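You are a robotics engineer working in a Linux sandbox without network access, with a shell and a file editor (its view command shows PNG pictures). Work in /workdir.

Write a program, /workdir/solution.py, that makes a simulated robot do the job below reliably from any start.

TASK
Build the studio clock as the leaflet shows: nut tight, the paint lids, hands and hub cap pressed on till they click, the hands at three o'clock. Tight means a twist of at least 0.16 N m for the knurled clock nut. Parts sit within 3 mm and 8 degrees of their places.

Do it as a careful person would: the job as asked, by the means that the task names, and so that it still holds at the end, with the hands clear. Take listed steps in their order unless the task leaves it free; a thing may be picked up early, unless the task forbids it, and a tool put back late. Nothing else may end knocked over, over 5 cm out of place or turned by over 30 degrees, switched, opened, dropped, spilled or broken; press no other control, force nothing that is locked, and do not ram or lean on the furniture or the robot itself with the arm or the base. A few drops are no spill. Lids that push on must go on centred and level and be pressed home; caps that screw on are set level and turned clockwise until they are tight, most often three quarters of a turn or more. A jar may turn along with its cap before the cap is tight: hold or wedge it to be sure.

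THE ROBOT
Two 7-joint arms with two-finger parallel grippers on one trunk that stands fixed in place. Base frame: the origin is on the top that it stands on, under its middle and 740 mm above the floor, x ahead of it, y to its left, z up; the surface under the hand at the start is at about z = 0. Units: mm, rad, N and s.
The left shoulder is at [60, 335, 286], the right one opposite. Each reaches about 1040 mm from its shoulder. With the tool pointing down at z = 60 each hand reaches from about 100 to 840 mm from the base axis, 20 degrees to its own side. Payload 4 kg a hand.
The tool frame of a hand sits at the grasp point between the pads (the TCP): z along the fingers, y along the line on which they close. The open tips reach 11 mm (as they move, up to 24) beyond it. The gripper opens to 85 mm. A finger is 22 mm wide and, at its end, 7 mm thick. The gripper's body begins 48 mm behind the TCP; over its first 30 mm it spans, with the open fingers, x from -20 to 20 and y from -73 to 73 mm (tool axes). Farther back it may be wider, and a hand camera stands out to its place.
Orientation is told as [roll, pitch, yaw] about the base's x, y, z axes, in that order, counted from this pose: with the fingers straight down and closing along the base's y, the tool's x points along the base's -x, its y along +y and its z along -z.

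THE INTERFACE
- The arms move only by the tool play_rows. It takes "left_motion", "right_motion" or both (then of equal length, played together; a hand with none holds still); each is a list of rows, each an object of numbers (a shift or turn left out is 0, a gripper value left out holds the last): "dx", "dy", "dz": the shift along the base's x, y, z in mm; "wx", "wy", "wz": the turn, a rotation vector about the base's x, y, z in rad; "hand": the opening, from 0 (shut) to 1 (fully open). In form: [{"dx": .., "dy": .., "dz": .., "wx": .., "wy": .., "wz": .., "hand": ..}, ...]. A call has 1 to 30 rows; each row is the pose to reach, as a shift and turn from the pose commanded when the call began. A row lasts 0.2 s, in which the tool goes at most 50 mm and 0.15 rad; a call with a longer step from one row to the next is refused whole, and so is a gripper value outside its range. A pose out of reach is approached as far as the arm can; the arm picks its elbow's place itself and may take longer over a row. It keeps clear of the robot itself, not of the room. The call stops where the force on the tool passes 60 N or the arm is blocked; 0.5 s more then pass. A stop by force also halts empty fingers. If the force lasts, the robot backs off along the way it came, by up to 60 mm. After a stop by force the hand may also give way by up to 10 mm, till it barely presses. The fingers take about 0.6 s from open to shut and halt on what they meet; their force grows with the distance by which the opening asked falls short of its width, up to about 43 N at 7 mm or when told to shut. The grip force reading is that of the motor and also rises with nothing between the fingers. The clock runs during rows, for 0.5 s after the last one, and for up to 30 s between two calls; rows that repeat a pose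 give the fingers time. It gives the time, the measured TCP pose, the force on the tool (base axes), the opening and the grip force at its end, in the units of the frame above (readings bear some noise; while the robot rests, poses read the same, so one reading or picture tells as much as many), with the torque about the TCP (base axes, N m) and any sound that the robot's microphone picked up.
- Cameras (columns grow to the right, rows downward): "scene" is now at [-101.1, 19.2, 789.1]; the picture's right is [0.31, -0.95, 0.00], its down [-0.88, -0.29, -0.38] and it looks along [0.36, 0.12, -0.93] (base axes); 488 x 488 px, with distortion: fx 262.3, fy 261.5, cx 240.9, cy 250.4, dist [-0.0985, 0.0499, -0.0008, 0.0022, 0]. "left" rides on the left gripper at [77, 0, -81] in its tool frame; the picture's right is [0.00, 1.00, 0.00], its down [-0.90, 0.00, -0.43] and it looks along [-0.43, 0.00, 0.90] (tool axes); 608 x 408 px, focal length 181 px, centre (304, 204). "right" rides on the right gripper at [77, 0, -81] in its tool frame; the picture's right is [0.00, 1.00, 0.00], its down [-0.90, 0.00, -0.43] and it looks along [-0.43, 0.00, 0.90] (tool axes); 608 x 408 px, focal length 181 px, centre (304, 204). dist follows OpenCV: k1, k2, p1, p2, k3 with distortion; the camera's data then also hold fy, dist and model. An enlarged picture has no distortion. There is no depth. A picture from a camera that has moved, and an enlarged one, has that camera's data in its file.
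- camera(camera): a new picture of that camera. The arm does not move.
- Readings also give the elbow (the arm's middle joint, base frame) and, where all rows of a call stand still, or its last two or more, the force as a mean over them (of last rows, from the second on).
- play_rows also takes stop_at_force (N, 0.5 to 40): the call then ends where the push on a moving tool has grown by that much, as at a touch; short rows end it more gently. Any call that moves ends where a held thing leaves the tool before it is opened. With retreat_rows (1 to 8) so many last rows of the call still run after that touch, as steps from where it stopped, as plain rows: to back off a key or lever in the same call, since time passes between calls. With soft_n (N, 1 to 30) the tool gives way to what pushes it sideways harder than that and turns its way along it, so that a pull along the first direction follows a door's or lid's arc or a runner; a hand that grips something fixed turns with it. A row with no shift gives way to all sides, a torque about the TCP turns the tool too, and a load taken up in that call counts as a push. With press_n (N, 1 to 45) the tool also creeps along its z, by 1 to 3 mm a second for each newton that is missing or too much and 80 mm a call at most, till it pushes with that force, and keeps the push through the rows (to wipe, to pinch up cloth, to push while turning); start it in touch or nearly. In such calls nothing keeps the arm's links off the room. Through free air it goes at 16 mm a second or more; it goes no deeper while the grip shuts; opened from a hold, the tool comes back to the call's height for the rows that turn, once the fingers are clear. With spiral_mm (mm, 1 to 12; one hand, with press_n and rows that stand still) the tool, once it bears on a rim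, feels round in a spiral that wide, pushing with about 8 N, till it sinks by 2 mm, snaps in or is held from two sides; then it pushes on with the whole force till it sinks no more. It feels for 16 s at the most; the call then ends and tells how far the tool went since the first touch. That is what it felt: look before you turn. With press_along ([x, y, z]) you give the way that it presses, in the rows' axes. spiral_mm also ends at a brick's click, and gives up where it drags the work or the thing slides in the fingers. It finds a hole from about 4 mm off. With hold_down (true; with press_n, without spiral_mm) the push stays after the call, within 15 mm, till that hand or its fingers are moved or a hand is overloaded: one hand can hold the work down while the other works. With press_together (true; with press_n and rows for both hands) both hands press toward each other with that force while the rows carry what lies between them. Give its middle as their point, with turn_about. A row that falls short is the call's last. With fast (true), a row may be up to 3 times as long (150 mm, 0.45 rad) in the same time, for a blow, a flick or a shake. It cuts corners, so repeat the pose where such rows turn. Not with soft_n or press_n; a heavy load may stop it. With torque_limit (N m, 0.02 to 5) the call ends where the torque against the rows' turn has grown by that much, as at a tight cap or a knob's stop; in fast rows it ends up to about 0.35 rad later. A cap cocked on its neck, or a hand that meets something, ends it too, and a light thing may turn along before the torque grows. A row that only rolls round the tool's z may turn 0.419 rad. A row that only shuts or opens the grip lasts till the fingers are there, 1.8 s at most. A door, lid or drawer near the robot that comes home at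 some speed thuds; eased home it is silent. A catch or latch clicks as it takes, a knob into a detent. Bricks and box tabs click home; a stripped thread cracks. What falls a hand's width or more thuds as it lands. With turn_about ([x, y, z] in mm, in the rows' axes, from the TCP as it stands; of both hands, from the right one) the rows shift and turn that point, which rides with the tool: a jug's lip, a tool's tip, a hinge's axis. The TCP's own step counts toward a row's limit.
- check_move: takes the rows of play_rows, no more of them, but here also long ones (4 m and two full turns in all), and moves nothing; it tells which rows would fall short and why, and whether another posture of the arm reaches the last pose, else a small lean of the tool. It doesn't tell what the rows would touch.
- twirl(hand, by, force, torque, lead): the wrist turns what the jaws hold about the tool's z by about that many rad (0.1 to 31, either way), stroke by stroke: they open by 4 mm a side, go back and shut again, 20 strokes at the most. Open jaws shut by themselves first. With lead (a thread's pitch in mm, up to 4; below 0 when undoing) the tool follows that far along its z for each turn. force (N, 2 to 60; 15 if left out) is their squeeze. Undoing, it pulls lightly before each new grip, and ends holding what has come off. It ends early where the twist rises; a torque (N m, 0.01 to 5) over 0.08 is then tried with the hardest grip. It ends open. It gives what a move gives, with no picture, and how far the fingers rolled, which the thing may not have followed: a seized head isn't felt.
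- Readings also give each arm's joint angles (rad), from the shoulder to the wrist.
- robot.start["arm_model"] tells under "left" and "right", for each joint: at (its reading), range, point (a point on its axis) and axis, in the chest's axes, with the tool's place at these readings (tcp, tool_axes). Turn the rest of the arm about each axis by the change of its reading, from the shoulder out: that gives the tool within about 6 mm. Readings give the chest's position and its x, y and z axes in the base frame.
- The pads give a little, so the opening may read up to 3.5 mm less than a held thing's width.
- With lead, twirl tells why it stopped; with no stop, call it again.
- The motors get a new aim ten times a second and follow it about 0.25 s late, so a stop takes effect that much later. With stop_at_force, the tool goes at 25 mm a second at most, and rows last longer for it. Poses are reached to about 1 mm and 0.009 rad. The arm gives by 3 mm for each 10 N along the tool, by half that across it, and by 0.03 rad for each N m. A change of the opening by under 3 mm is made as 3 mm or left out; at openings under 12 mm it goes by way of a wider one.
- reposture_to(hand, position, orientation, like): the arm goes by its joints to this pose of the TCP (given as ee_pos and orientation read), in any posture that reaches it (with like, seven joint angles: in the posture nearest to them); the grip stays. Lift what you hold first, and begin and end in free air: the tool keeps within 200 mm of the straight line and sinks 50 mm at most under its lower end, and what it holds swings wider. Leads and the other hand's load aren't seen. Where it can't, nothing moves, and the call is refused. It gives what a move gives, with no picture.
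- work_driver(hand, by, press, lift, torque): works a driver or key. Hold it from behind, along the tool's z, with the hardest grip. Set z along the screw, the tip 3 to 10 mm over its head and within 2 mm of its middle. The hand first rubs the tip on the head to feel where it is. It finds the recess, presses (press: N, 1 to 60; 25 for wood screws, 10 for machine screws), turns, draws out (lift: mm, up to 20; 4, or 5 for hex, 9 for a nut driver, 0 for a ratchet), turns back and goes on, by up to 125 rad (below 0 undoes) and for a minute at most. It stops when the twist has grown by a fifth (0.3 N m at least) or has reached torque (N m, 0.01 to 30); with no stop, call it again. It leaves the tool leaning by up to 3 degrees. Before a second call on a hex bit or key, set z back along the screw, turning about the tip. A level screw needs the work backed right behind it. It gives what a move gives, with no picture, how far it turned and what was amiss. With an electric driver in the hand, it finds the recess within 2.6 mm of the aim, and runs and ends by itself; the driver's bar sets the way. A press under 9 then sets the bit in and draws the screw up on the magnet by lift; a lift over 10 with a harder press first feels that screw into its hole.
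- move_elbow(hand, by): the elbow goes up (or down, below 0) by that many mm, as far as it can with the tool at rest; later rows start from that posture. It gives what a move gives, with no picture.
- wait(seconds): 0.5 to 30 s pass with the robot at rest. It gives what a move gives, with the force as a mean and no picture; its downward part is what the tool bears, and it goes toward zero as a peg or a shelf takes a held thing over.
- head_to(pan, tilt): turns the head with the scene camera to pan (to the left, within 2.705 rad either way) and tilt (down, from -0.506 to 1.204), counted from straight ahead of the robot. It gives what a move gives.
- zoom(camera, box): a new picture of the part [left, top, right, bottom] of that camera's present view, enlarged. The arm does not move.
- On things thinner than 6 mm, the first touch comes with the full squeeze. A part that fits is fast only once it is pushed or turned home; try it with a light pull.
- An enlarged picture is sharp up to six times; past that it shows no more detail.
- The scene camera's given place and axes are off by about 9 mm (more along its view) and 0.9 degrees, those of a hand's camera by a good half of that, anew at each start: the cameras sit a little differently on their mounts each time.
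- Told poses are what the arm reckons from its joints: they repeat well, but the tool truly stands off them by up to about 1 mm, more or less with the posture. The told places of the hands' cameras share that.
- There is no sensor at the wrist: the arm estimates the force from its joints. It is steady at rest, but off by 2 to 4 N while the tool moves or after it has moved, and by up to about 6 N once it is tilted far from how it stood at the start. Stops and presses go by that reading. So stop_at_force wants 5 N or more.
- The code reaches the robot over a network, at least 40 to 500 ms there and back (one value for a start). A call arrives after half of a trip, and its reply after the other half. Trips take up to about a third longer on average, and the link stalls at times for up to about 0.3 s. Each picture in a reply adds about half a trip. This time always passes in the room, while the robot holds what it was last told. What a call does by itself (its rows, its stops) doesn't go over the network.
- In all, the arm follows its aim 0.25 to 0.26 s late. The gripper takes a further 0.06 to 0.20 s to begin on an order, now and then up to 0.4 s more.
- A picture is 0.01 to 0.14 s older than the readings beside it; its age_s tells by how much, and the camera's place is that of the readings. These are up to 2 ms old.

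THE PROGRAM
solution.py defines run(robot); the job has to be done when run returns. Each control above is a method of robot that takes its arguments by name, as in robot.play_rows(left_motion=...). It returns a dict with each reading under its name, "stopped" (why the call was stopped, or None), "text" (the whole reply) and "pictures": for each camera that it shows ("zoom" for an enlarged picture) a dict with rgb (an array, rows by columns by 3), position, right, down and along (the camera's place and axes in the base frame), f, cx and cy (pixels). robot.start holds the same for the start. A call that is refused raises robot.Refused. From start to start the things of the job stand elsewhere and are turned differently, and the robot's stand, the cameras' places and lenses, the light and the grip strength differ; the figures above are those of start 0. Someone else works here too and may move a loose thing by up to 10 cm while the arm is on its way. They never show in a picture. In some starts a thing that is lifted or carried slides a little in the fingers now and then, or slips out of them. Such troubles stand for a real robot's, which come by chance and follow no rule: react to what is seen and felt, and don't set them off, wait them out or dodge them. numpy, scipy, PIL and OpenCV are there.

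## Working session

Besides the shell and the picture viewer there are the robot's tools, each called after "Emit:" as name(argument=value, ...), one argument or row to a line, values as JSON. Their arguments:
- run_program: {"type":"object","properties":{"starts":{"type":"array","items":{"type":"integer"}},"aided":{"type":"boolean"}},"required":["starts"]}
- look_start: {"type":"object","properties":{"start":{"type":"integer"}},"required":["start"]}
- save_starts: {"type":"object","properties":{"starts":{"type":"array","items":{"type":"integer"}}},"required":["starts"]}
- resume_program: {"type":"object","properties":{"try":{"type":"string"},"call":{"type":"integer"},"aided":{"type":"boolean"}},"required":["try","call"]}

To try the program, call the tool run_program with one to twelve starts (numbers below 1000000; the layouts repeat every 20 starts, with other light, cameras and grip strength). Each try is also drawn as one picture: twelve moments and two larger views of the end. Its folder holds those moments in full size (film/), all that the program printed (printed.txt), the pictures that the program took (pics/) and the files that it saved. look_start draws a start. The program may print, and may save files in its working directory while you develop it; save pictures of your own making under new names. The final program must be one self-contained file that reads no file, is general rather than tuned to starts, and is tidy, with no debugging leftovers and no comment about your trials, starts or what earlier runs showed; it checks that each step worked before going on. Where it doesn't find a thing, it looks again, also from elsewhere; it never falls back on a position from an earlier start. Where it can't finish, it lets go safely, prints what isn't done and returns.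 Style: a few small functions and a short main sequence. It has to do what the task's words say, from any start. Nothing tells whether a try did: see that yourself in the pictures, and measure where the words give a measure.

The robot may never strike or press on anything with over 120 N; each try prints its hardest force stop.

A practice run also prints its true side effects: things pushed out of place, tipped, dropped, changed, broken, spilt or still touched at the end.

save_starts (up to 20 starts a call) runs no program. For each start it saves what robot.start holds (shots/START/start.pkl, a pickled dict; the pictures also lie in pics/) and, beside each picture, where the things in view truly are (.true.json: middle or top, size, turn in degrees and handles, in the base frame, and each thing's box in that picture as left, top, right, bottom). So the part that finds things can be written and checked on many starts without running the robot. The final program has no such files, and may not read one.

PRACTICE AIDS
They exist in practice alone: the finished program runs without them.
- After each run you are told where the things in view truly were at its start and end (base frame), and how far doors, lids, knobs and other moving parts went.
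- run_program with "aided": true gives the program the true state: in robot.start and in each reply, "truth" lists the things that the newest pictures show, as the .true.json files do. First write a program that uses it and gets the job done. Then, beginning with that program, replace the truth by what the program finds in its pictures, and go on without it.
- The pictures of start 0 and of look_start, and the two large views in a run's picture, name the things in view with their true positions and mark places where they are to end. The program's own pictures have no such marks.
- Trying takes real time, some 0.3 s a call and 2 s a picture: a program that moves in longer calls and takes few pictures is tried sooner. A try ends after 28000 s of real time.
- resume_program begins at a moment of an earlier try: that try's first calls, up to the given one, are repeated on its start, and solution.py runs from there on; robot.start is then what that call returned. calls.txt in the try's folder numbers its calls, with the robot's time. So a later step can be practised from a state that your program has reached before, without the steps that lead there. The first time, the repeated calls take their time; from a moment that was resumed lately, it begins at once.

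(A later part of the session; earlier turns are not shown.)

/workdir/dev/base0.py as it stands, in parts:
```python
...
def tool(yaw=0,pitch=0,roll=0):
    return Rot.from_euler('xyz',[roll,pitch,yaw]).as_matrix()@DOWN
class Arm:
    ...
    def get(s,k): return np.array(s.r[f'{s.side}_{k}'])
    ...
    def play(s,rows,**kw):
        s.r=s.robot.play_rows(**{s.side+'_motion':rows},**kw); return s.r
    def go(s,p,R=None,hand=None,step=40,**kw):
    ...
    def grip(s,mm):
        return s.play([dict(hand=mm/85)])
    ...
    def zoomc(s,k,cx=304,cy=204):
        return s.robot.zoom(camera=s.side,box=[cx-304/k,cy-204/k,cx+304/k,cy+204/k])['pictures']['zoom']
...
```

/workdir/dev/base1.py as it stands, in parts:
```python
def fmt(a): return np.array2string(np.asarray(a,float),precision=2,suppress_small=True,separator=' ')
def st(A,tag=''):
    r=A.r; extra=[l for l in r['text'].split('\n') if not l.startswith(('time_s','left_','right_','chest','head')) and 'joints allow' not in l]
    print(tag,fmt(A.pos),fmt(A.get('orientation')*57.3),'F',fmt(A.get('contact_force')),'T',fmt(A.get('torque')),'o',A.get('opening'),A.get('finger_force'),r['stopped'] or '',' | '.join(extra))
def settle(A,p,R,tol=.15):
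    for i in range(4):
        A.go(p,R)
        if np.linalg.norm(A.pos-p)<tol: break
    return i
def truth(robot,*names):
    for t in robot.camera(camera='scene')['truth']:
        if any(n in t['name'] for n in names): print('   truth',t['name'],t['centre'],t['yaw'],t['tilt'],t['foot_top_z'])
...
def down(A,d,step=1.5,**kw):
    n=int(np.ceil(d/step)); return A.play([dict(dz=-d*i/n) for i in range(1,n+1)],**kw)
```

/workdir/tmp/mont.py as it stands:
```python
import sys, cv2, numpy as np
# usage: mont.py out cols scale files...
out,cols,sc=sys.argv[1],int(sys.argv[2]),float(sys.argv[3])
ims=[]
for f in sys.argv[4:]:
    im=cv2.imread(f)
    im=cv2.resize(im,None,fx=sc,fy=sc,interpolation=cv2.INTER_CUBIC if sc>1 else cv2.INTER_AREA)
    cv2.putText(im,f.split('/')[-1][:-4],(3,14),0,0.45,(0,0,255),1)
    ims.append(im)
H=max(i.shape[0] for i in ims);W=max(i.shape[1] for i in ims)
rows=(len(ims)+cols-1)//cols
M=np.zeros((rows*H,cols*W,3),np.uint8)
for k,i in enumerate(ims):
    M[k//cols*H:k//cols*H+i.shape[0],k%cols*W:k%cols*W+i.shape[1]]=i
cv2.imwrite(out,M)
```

Emit:
resume_program(
  try="009_start0",
  call=15,
  aided=true,
)

```text
start 0: the program ran to its end; ended at 83 s after 40 calls; force stops 0; side effects: clock palette is still touched; picture: runs/010_start0/film.png
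truly, at the start (base frame, mm): clock back middle [269.0, 181.0, 15.0], turned 96.0 degrees; clock movement middle [465.0, -249.0, 31.0], turned -164.0 degrees; rubber gasket middle [240.0, -10.0, 17.0], turned -90.0 degrees; wooden palette middle [317.0, 469.0, 34.0], turned 17.0 degrees; brass washer middle [290.0, -10.0, 17.0], turned -90.0 degrees; knurled clock nut middle [331.0, 14.0, 13.0], turned 11.0 degrees; yellow paint lid middle [146.0, 33.0, 11.0], turned -41.0 degrees; orange paint lid middle [179.0, -164.0, 11.0], turned 160.0 degrees; red paint lid middle [356.0, -208.0, 11.0], turned 40.0 degrees; pink paint lid middle [365.0, -90.0, 11.0], turned -104.0 degrees; purple paint lid middle [206.0, -248.0, 11.0], turned -165.0 degrees; blue paint lid middle [347.0, -157.0, 11.0], turned -76.0 degrees; teal paint lid middle [191.0, 27.0, 11.0], turned -101.0 degrees; green paint lid middle [416.0, -96.0, 11.0], turned -118.0 degrees; brown paint lid middle [217.0, -116.0, 11.0], turned -62.0 degrees; black paint lid middle [417.0, -161.0, 11.0], turned -83.0 degrees
truly, at the end (base frame, mm): clock back middle [269.0, 182.0, 15.0], turned 41.0 degrees; clock movement middle [266.0, 186.0, 35.0], turned 40.0 degrees; rubber gasket middle [269.0, 181.0, 43.0], turned -95.0 degrees; wooden palette middle [316.0, 468.0, 94.0], turned 17.0 degrees; brass washer middle [290.0, -10.0, 17.0], turned -90.0 degrees; knurled clock nut middle [331.0, 14.0, 13.0], turned 11.0 degrees; yellow paint lid middle [146.0, 33.0, 11.0], turned -41.0 degrees; orange paint lid middle [179.0, -164.0, 11.0], turned 160.0 degrees; red paint lid middle [356.0, -208.0, 11.0], turned 40.0 degrees; pink paint lid middle [365.0, -90.0, 11.0], turned -104.0 degrees; purple paint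 lid middle [206.0, -248.0, 11.0], turned -165.0 degrees; blue paint lid middle [347.0, -157.0, 11.0], turned -76.0 degrees; teal paint lid middle [191.0, 27.0, 11.0], turned -101.0 degrees; green paint lid middle [416.0, -96.0, 11.0], turned -118.0 degrees; brown paint lid middle [217.0, -116.0, 11.0], turned -62.0 degrees; black paint lid middle [417.0, -161.0, 11.0], turned -83.0 degrees
down [269.7 181.4  31.7] [   0.      0.29 -174.31] F [ 0.7 -1.7  3.8] T [ 0.21 -0.03  0.07] o 56.1 42.3 stopped in row 6 (right hand): the force on the tool changed by as much as was asked; the commanded pose now lies on the row's line, as far along as the tool got stopped in row 6 (right hand): the force on the tool changed by as much as was asked; the commanded pose now lies on the row's line, as far along as the tool got
turned [269.1 181.8  33.4] [ -0.4   -0.17 157.29] F [1.  0.2 1.1] T [-0.02 -0.18  0.23] o 56.1 42.3  
turned [268.7 182.3  33.4] [  0.4   -0.17 128.7 ] F [-0.3 -1.8  2.7] T [ 0.5  -0.02  0.18] o 56.4 43.3  
   truth clock back [269.0, 182.0, 15.0] 41.0 0 [0.0, 30.0]
   truth clock movement [266.0, 186.0, 35.0] 40.0 0 [4.0, 66.0]
gasket [239.9 -10.2  38.8] [  0.17  -0.11 179.92] F [ 0.4 -2.1  3.3] T [ 0.25  0.15 -0.09] o 22.8 6.7  
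gasket [239.9 -10.3  38.8] [  0.17  -0.11 179.92] F [ 0.6 -1.6  0.9] T [ 0.2   0.16 -0.08] o 22.1 8.7  
gasket [240.  -10.1  38.8] [  0.17  -0.11 179.92] F [ 0.  -1.9  3.3] T [0.22 0.08 0.  ] o 20.4 16.1  
above [269.4 182.7  91.6] [  -0.11    0.11 -179.81] F [-0.1 -0.3  0.9] T [ 0.07 -0.02 -0.05] o 20.4 16.6  
down [270.  182.5  80.1] [   0.      0.11 -179.81] F [ 0.6 -0.4  1.4] T [ 0.07  0.08 -0.05] o 15.6 0.1 stopped in row 6 (right hand): the held thing left the tool; the commanded pose is now the measured one stopped in row 6 (right hand): the held thing left the tool; the commanded pose is now the measured one
   truth clock movement [266.0, 186.0, 35.0] 40.0 0 [4.0, 66.0]
   truth rubber gasket [269.0, 181.0, 43.0] -95.0 21 [36.0, 49.0]
over [284.9 458.7  61.9] [   0.4     0.06 -162.9 ] F [-0.3  0.  -0.5] T [-0.09 -0.14  0.07] o 73.1 0.0  
in [284.1 458.6  47.9] [   0.29    0.   -162.9 ] F [-0.6 -0.1  0.6] T [-0.16 -0.05  0.18] o 73.1 0.3 stopped in row 17 (left hand): the force on the tool changed by as much as was asked; the commanded pose now lies on the row's line, as far along as the tool got stopped in row 17 (left hand): the force on the tool changed by as much as was asked; the commanded pose now lies on the row's line, as far along as the tool got
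grip [284.4 459.1  50.1] [   0.17    0.   -162.79] F [-0.9 -2.4 10.5] T [-0.44 -0.2  -0.22] o 66.0 41.7  
lift [283.2 458.5 109.3] [   0.34   -0.06 -162.73] F [-0.3 -1.7 -3.4] T [ 0.33  0.18 -0.18] o 66.0 41.6  
   truth wooden palette [316.0, 468.0, 94.0] 17.0 0 [89.0, 98.0]
```

```bash
cd /workdir; cd $(ls -d runs/* | tail -1)/pics; python3 ../../../tmp/mont.py ../../../tmp/a.png 3 0.8 $(ls *zoom.png *left.png| grep -v ^000 | tail -6)
```

```text
(no output)
```

View /workdir/tmp/a.png

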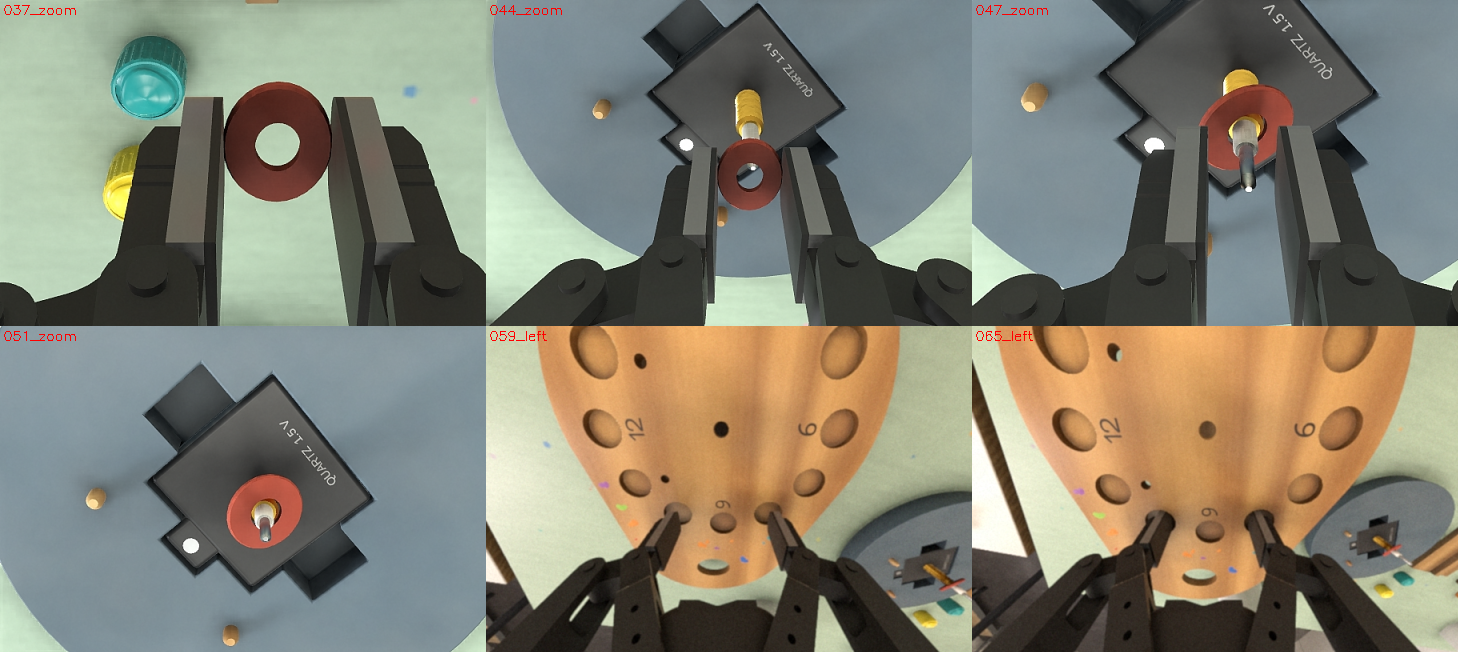

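```bash
cd /workdir
cat runs/010_start0/calls.txt | tr '\n' ';' | sed 's/play_rows/p/g' | cut -c200-900; cat > dev/e7.py <<'EOF'
def run(robot):
    L,A=Arm(robot,'left'),Arm(robot,'right')
    b=np.array([269,181.5,0])
    y=-np.pi; A.go([240,-10,130],tool(y)); A.go([240,-10,38.7],tool(y),hand=40)
    A.grip(22); st(A,'gasket')
    A.go([240,-10,130])
    A.go(b+[0,0,130]); settle(A,b+[0,0,94],tool(y),.5); A.zoomc(5,304,245); st(A,'above')
    for k in range(7):
        down(A,3,1); st(A,'down'); A.zoomc(5,304,245)
    truth(robot,'gasket')
EOF
cat dev/base0.py dev/base1.py dev/e7.py > solution.py
```

```text
.5 s p;18 32.1 s p;19 33.8 s p;20 35.0 s p;21 36.7 s p;22 37.0 s camera;23 37.5 s camera;24 39.9 s p;25 41.4 s p;26 42.6 s p;27 44.0 s p;28 45.3 s p;29 46.9 s p;30 47.2 s zoom;31 49.3 s p;32 50.3 s p;33 51.3 s p;34 52.4 s p;35 53.4 s p;36 53.7 s zoom;37 55.7 s p;38 56.0 s zoom;39 57.5 s p;40 59.0 s p;41 59.3 s camera;42 59.8 s zoom;43 63.3 s p;44 68.6 s p;45 70.1 s p;46 71.1 s p;47 72.1 s p;48 73.2 s p;49 73.5 s camera;50 78.0 s p;51 79.0 s p;52 80.8 s p;53 82.0 s p;54 82.3 s camera;55 82.8 s camera;
```

Emit:
resume_program(
  try="010_start0",
  call=23,
  aided=true,
)

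```text
start 0: the program ran to its end; ended at 66 s after 25 calls; force stops 0; side effects: none; picture: runs/011_start0/film.png
truly, at the start (base frame, mm): clock back middle [269.0, 181.0, 15.0], turned 96.0 degrees; clock movement middle [465.0, -249.0, 31.0], turned -164.0 degrees; rubber gasket middle [240.0, -10.0, 17.0], turned -90.0 degrees; wooden palette middle [317.0, 469.0, 34.0], turned 17.0 degrees; brass washer middle [290.0, -10.0, 17.0], turned -90.0 degrees; knurled clock nut middle [331.0, 14.0, 13.0], turned 11.0 degrees; yellow paint lid middle [146.0, 33.0, 11.0], turned -41.0 degrees; orange paint lid middle [179.0, -164.0, 11.0], turned 160.0 degrees; red paint lid middle [356.0, -208.0, 11.0], turned 40.0 degrees; pink paint lid middle [365.0, -90.0, 11.0], turned -104.0 degrees; purple paint lid middle [206.0, -248.0, 11.0], turned -165.0 degrees; blue paint lid middle [347.0, -157.0, 11.0], turned -76.0 degrees; teal paint lid middle [191.0, 27.0, 11.0], turned -101.0 degrees; green paint lid middle [416.0, -96.0, 11.0], turned -118.0 degrees; brown paint lid middle [217.0, -116.0, 11.0], turned -62.0 degrees; black paint lid middle [417.0, -161.0, 11.0], turned -83.0 degrees
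truly, at the end (base frame, mm): clock back middle [269.0, 181.0, 15.0], turned 42.0 degrees; clock movement middle [266.0, 185.0, 35.0], turned 41.0 degrees; rubber gasket middle [240.0, -13.0, 17.0], turned -89.0 degrees; wooden palette middle [317.0, 469.0, 34.0], turned 17.0 degrees; brass washer middle [290.0, -10.0, 17.0], turned -90.0 degrees; knurled clock nut middle [331.0, 14.0, 13.0], turned 11.0 degrees; yellow paint lid middle [146.0, 33.0, 11.0], turned -41.0 degrees; orange paint lid middle [179.0, -164.0, 11.0], turned 160.0 degrees; red paint lid middle [356.0, -208.0, 11.0], turned 40.0 degrees; pink paint lid middle [365.0, -90.0, 11.0], turned -104.0 degrees; purple paint lid middle [206.0, -248.0, 11.0], turned -165.0 degrees; blue paint lid middle [347.0, -157.0, 11.0], turned -76.0 degrees; teal paint lid middle [191.0, 27.0, 11.0], turned -101.0 degrees; green paint lid middle [416.0, -96.0, 11.0], turned -118.0 degrees; brown paint lid middle [217.0, -116.0, 11.0], turned -62.0 degrees; black paint lid middle [417.0, -161.0, 11.0], turned -83.0 degrees
gasket [239.8  -9.8  39.5] [  0.17  -0.23 179.64] F [-1.4 -0.6  2.4] T [ 0.17 -0.13 -0.07] o 24.5 0.5 stopped in row 1 (right hand): the held thing left the tool; the commanded pose is now the measured one stopped in row 1 (right hand): the held thing left the tool; the commanded pose is now the measured one
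above [269.1 181.4  94. ] [  0.11  -0.4  180.04] F [-0.1 -0.8  0.4] T [-0.02  0.09 -0.01] o 21.8 0.0  
down [269.  181.   90.9] [  0.11  -0.4  179.92] F [1.4 0.1 1. ] T [0.07 0.22 0.06] o 21.8 0.0  
down [269.  181.1  88.5] [  0.11  -0.4  179.92] F [ 0.2 -0.7  1.8] T [0.05 0.04 0.07] o 21.8 0.1  
down [269.2 181.2  84.8] [  0.11  -0.4  179.92] F [-0.2 -0.2  3.2] T [ 0.03 -0.06  0.02] o 21.8 0.1  
down [269.3 181.8  82.6] [  0.11  -0.4  179.92] F [-1.  -0.6  2.4] T [ 0.08 -0.15 -0.14] o 21.8 0.1  
down [268.9 180.8  78.9] [  0.11  -0.4  179.92] F [ 0.7 -0.9  1.7] T [0.13 0.01 0.02] o 21.8 0.0  
down [269.  181.   76.2] [  0.11  -0.4  179.92] F [-0.5 -1.2  1.7] T [0.1  0.12 0.06] o 21.8 0.1  
down [268.9 180.9  72.6] [  0.11  -0.4  179.92] F [-1.5 -0.8  2.1] T [ 0.11 -0.15  0.09] o 21.8 0.0  
   truth rubber gasket [240.0, -13.0, 17.0] -89.0 0 [16.0, 18.0]
```

```bash
cd /workdir; cd $(ls -d runs/* | tail -1)/pics; python3 ../../../tmp/mont.py ../../../tmp/a.png 4 0.6 $(ls *zoom.png | grep -v ^000 | tail -8)
```

```text
(no output)
```

View /workdir/tmp/a.png

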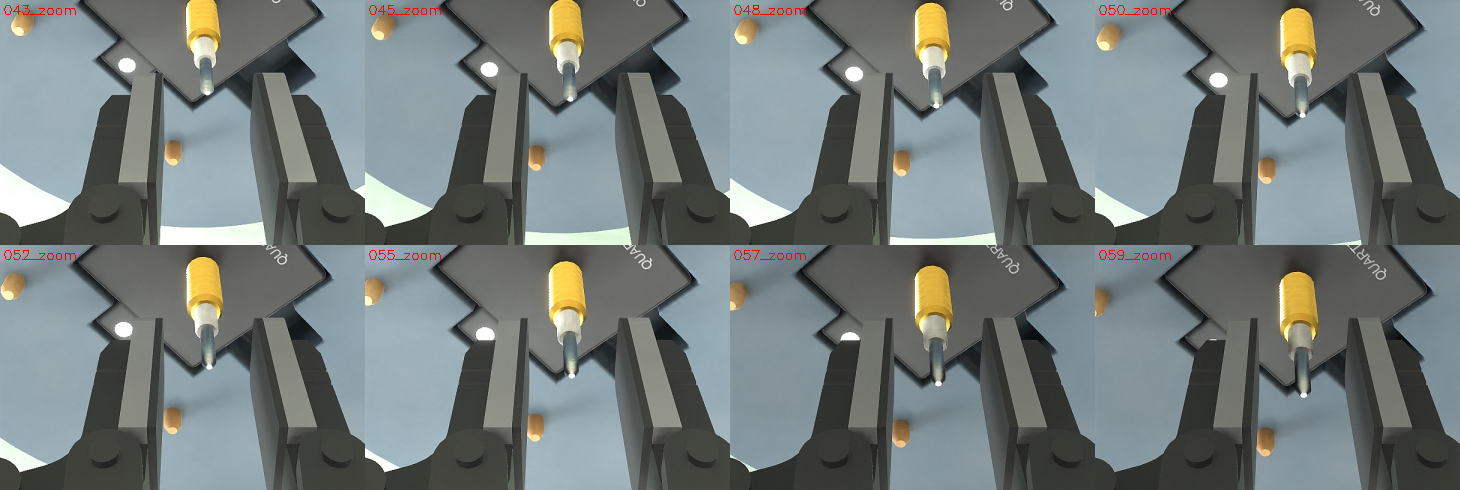

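```bash
cd /workdir; cat > dev/e7.py <<'EOF'
def run(robot):
    L,A=Arm(robot,'left'),Arm(robot,'right')
    b=np.array([269,181.3,0])
    y=-np.pi; A.go([240,-10,130],tool(y)); A.go([240,-10,35.5],tool(y),hand=40)
    A.grip(22); st(A,'gasket')
    A.go([240,-10,130])
    A.go(b+[0,0,130]); settle(A,b+[0,0,90],tool(y),.5); A.zoomc(5,304,245); st(A,'above')
    for k in range(7):
        down(A,6,1.5,stop_at_force=8); st(A,'down'); A.zoomc(5,304,245)
    truth(robot,'gasket')
    down(A,8,1,stop_at_force=6); st(A,'down'); A.grip(34); A.go(A.pos+[0,0,100]); truth(robot,'gasket')
EOF
sed -i "s/r\['stopped'\] or '',' | '.join(extra))/' | '.join(e[:90] for e in extra))/" dev/base1.py
cat dev/base0.py dev/base1.py dev/e7.py > solution.py
```

```text
(no output)
```

Emit:
resume_program(
  try="010_start0",
  call=23,
  aided=true,
)

```text
start 0: the program ran to its end; ended at 74 s after 28 calls; force stops 0; side effects: none; picture: runs/012_start0/film.png
truly, at the start (base frame, mm): clock back middle [269.0, 181.0, 15.0], turned 96.0 degrees; clock movement middle [465.0, -249.0, 31.0], turned -164.0 degrees; rubber gasket middle [240.0, -10.0, 17.0], turned -90.0 degrees; wooden palette middle [317.0, 469.0, 34.0], turned 17.0 degrees; brass washer middle [290.0, -10.0, 17.0], turned -90.0 degrees; knurled clock nut middle [331.0, 14.0, 13.0], turned 11.0 degrees; yellow paint lid middle [146.0, 33.0, 11.0], turned -41.0 degrees; orange paint lid middle [179.0, -164.0, 11.0], turned 160.0 degrees; red paint lid middle [356.0, -208.0, 11.0], turned 40.0 degrees; pink paint lid middle [365.0, -90.0, 11.0], turned -104.0 degrees; purple paint lid middle [206.0, -248.0, 11.0], turned -165.0 degrees; blue paint lid middle [347.0, -157.0, 11.0], turned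 -76.0 degrees; teal paint lid middle [191.0, 27.0, 11.0], turned -101.0 degrees; green paint lid middle [416.0, -96.0, 11.0], turned -118.0 degrees; brown paint lid middle [217.0, -116.0, 11.0], turned -62.0 degrees; black paint lid middle [417.0, -161.0, 11.0], turned -83.0 degrees
truly, at the end (base frame, mm): clock back middle [269.0, 181.0, 15.0], turned 42.0 degrees; clock movement middle [266.0, 186.0, 35.0], turned 42.0 degrees; rubber gasket middle [269.0, 183.0, 41.0], turned -86.0 degrees; wooden palette middle [317.0, 469.0, 34.0], turned 17.0 degrees; brass washer middle [290.0, -10.0, 17.0], turned -90.0 degrees; knurled clock nut middle [331.0, 14.0, 13.0], turned 11.0 degrees; yellow paint lid middle [146.0, 33.0, 11.0], turned -41.0 degrees; orange paint lid middle [179.0, -164.0, 11.0], turned 160.0 degrees; red paint lid middle [356.0, -208.0, 11.0], turned 40.0 degrees; pink paint lid middle [365.0, -90.0, 11.0], turned -104.0 degrees; purple paint lid middle [206.0, -248.0, 11.0], turned -165.0 degrees; blue paint lid middle [347.0, -157.0, 11.0], turned -76.0 degrees; teal paint lid middle [191.0, 27.0, 11.0], turned -101.0 degrees; green paint lid middle [416.0, -96.0, 11.0], turned -118.0 degrees; brown paint lid middle [217.0, -116.0, 11.0], turned -62.0 degrees; black paint lid middle [417.0, -161.0, 11.0], turned -83.0 degrees
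gasket [239.9 -10.1  36. ] [  0.17  -0.23 179.64] F [-1.   0.3  0.8] T [ 0.03 -0.22 -0.02] o 25.2 7.3 stopped in row 1 (right hand): the held thing left the tool; the commanded pose is now the
above [269.  181.7  90.2] [ -0.11   0.06 179.98] F [-0.6 -0.9  0.6] T [ 0.11 -0.06 -0.08] o 23.1 5.3 
down [269.  181.8  84.7] [ -0.11   0.06 179.98] F [ 0.1 -0.5  1.4] T [0.14 0.22 0.02] o 25.2 11.0 
down [269.1 181.8  78. ] [  0.4    0.23 179.98] F [ 0.  -0.5  1.8] T [-0.05  0.   -0.09] o 26.9 21.2 
down [269.  181.3  71.6] [  0.4    0.23 179.98] F [0.2 0.3 1.9] T [ 0.04 -0.03 -0.02] o 26.9 21.1 
down [269.3 181.5  65.5] [  0.4    0.23 179.98] F [-1.2 -0.7  2.9] T [ 0.09 -0.14  0.01] o 26.9 21.1 
down [269.3 182.2  61.9] [  0.29   0.17 180.04] F [ 0.  -2.9  4.8] T [ 0.21 -0.11 -0.07] o 26.9 21.7 
down [269.4 182.3  60.2] [  0.29   0.17 180.04] F [-1.6 -4.6 11.6] T [-0.04  0.02 -0.11] o 26.9 22.0 
down [269.5 182.   51.9] [  0.11   0.17 180.04] F [-1.  -3.4 10.2] T [ 0.17 -0.01  0.11] o 24.8 13.5 
   truth rubber gasket [270.0, 182.0, 40.0] -87.0 27 [32.0, 48.0]
down [269.7 182.   43.9] [ -0.11   0.   179.92] F [ 0.5 -2.3  9.2] T [0.04 0.11 0.  ] o 23.5 18.8 
   truth rubber gasket [269.0, 183.0, 41.0] -86.0 38 [31.0, 51.0]
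```

```bash
cd /workdir; cd $(ls -d runs/* | tail -1)/pics; python3 ../../../tmp/mont.py ../../../tmp/a.png 4 0.6 $(ls *zoom.png | grep -v ^000 | tail -8)
```

```text
(no output)
```

View /workdir/tmp/a.png

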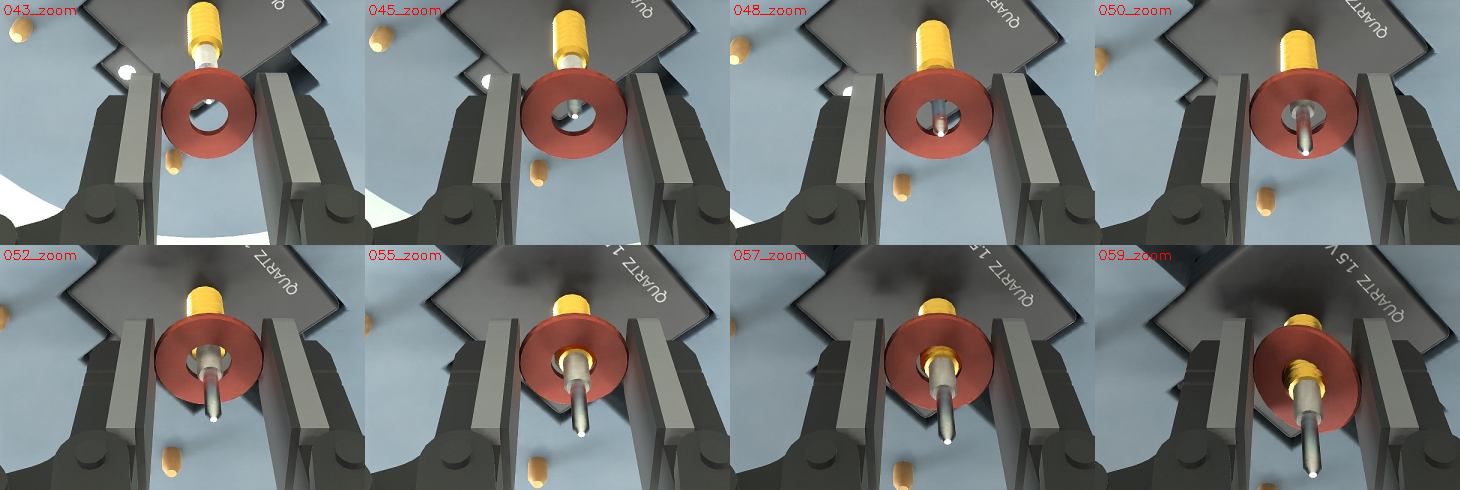

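```bash
cd /workdir
cat > dev/e8.py <<'EOF'
def run(robot):
    L,A=Arm(robot,'left'),Arm(robot,'right')
    L.go([330,600,350],tool(0.8))
    cmd=A.pos; R=tool(-2.)
    def mv(p,n=1,w=0,rep=0):
        nonlocal cmd
        d=np.array(p,float)-cmd
        A.play([dict(dx=d[0]*i/n,dy=d[1]*i/n,dz=d[2]*i/n,wz=w*i/n) for i in list(range(1,n+1))+[n]*rep]); cmd=np.array(p,float)
        return A.pos-cmd
    p=np.array([300,150,120.])
    print(fmt(mv(p,20,-2.)),fmt(A.get('orientation')*1000))
    for s in (1.5,3,10,30):
        print(s,*[fmt(mv(cmd+np.array(d)*s)) for d in ([1,0,0],[-1,0,0],[0,1,0],[0,-1,0],[0,0,1],[0,0,-1])],fmt(A.get('orientation')*1000))
    print('rep',*[fmt(mv(cmd+np.array(d)*3,rep=3)) for d in ([1,0,0],[-1,0,0],[0,1,0],[0,-1,0],[0,0,1],[0,0,-1])])
    print('desc',*[fmt(mv(cmd+[0,0,-2])) for k in range(10)])
    p=cmd.copy(); b=np.zeros(3)
    for t in ([0,0,0],[3.3,1.2,0],[-7,2.7,-3]):
      o=[]
      for k in range(5):
        mv(p+t+b+[0,0,6]); mv(p+t+b,3); e=A.pos-p-t; b-=e; o.append(fmt(e))
      print('re',*o)
EOF
cat dev/base0.py dev/base1.py dev/e8.py > solution.py
```

```text
(no output)
```

Emit:
run_program(
  starts=[0],
  aided=true,
)

```text
start 0: the program ran to its end; ended at 91 s after 72 calls; force stops 0; side effects: none; picture: runs/013_start0/film.png
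truly, at the start (base frame, mm): clock back middle [269.0, 181.0, 15.0], turned 96.0 degrees; clock movement middle [465.0, -249.0, 31.0], turned -164.0 degrees; rubber gasket middle [240.0, -10.0, 17.0], turned -90.0 degrees; wooden palette middle [317.0, 469.0, 34.0], turned 17.0 degrees; brass washer middle [290.0, -10.0, 17.0], turned -90.0 degrees; knurled clock nut middle [331.0, 14.0, 13.0], turned 11.0 degrees; yellow paint lid middle [146.0, 33.0, 11.0], turned -41.0 degrees; orange paint lid middle [179.0, -164.0, 11.0], turned 160.0 degrees; red paint lid middle [356.0, -208.0, 11.0], turned 40.0 degrees; pink paint lid middle [365.0, -90.0, 11.0], turned -104.0 degrees; purple paint lid middle [206.0, -248.0, 11.0], turned -165.0 degrees; blue paint lid middle [347.0, -157.0, 11.0], turned -76.0 degrees; teal paint lid middle [191.0, 27.0, 11.0], turned -101.0 degrees; green paint lid middle [416.0, -96.0, 11.0], turned -118.0 degrees; brown paint lid middle [217.0, -116.0, 11.0], turned -62.0 degrees; black paint lid middle [417.0, -161.0, 11.0], turned -83.0 degrees
truly, at the end (base frame, mm): clock back middle [269.0, 181.0, 15.0], turned 96.0 degrees; clock movement middle [465.0, -249.0, 31.0], turned -164.0 degrees; rubber gasket middle [240.0, -10.0, 17.0], turned -90.0 degrees; wooden palette middle [317.0, 469.0, 34.0], turned 17.0 degrees; brass washer middle [290.0, -10.0, 17.0], turned -90.0 degrees; knurled clock nut middle [331.0, 14.0, 13.0], turned 11.0 degrees; yellow paint lid middle [146.0, 33.0, 11.0], turned -41.0 degrees; orange paint lid middle [179.0, -164.0, 11.0], turned 160.0 degrees; red paint lid middle [356.0, -208.0, 11.0], turned 40.0 degrees; pink paint lid middle [365.0, -90.0, 11.0], turned -104.0 degrees; purple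 paint lid middle [206.0, -248.0, 11.0], turned -165.0 degrees; blue paint lid middle [347.0, -157.0, 11.0], turned -76.0 degrees; teal paint lid middle [191.0, 27.0, 11.0], turned -101.0 degrees; green paint lid middle [416.0, -96.0, 11.0], turned -118.0 degrees; brown paint lid middle [217.0, -116.0, 11.0], turned -62.0 degrees; black paint lid middle [417.0, -161.0, 11.0], turned -83.0 degrees
[-0.6  0.2 -1. ] [    3.    -5. -2000.]
1.5 [-0.6 -0.4 -0.5] [-0.1  0.5 -0.3] [-0.4 -0.3  0.2] [-0.2  0.6 -0.1] [ 0.   0.2 -0.2] [-0.3  0.   0. ] [    2.    -4. -1997.]
3 [-0.1  0.1 -0.1] [ 0.3  0.3 -0.1] [-0.2 -0.5  0. ] [0.5 0.5 0.1] [0.1 0.2 0.4] [ 0.   0.  -0.2] [    2.    -4. -1997.]
10 [ 0.3 -0.1 -0.6] [ 0.2 -0.2 -0.1] [-0.1 -0.5  0.2] [-0.3  0.  -0.3] [0.5 0.2 0.3] [-0.3 -0.1 -0.5] [    2.    -4. -1996.]
30 [-0.2  0.   0.2] [0.  0.1 0.4] [ 0.2  0.4 -0.2] [ 0.  -0.1  0.1] [ 0.3 -0.6  1. ] [-0.4  0.4  0.2] [    0.    -2. -2002.]
rep [-0.2  0.   0.1] [ 0.1  0.1 -0.1] [ 0.1 -0.2  0. ] [-0.2  0.2 -0.1] [-0.3 -0.2  0.2] [-0.3 -0.2 -0.2]
desc [-0.3 -0.2 -0.4] [-0.3  0.  -0.6] [-0.1  0.5  0.4] [-0.2  0.3  0. ] [-0.3  0.1  0.4] [-0.3  0.1  0.1] [-0.2  0.3  0.3] [-0.2  0.1  0.4] [-0.3  0.   0.2] [-0.2  0.2 -0.2]
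re [-0.3  0.4  0. ] [-0.2 -0.3 -0.6] [ 0.8 -0.1  0.5] [-0.2 -0.1 -0.4] [0.1 0.1 0.8]
re [-0.4  0.4 -0.3] [ 0.4  0.2 -0.2] [ 0.  -0.3  0.6] [ 0.1 -0.1 -0.7] [ 0.  -0.   0.2]
re [-0.5 -0.2 -0.6] [ 0.2 -0.3  0.3] [0.3 0.7 0.1] [-0.5 -0.4  0. ] [ 0.4 -0.3 -0.2]
```

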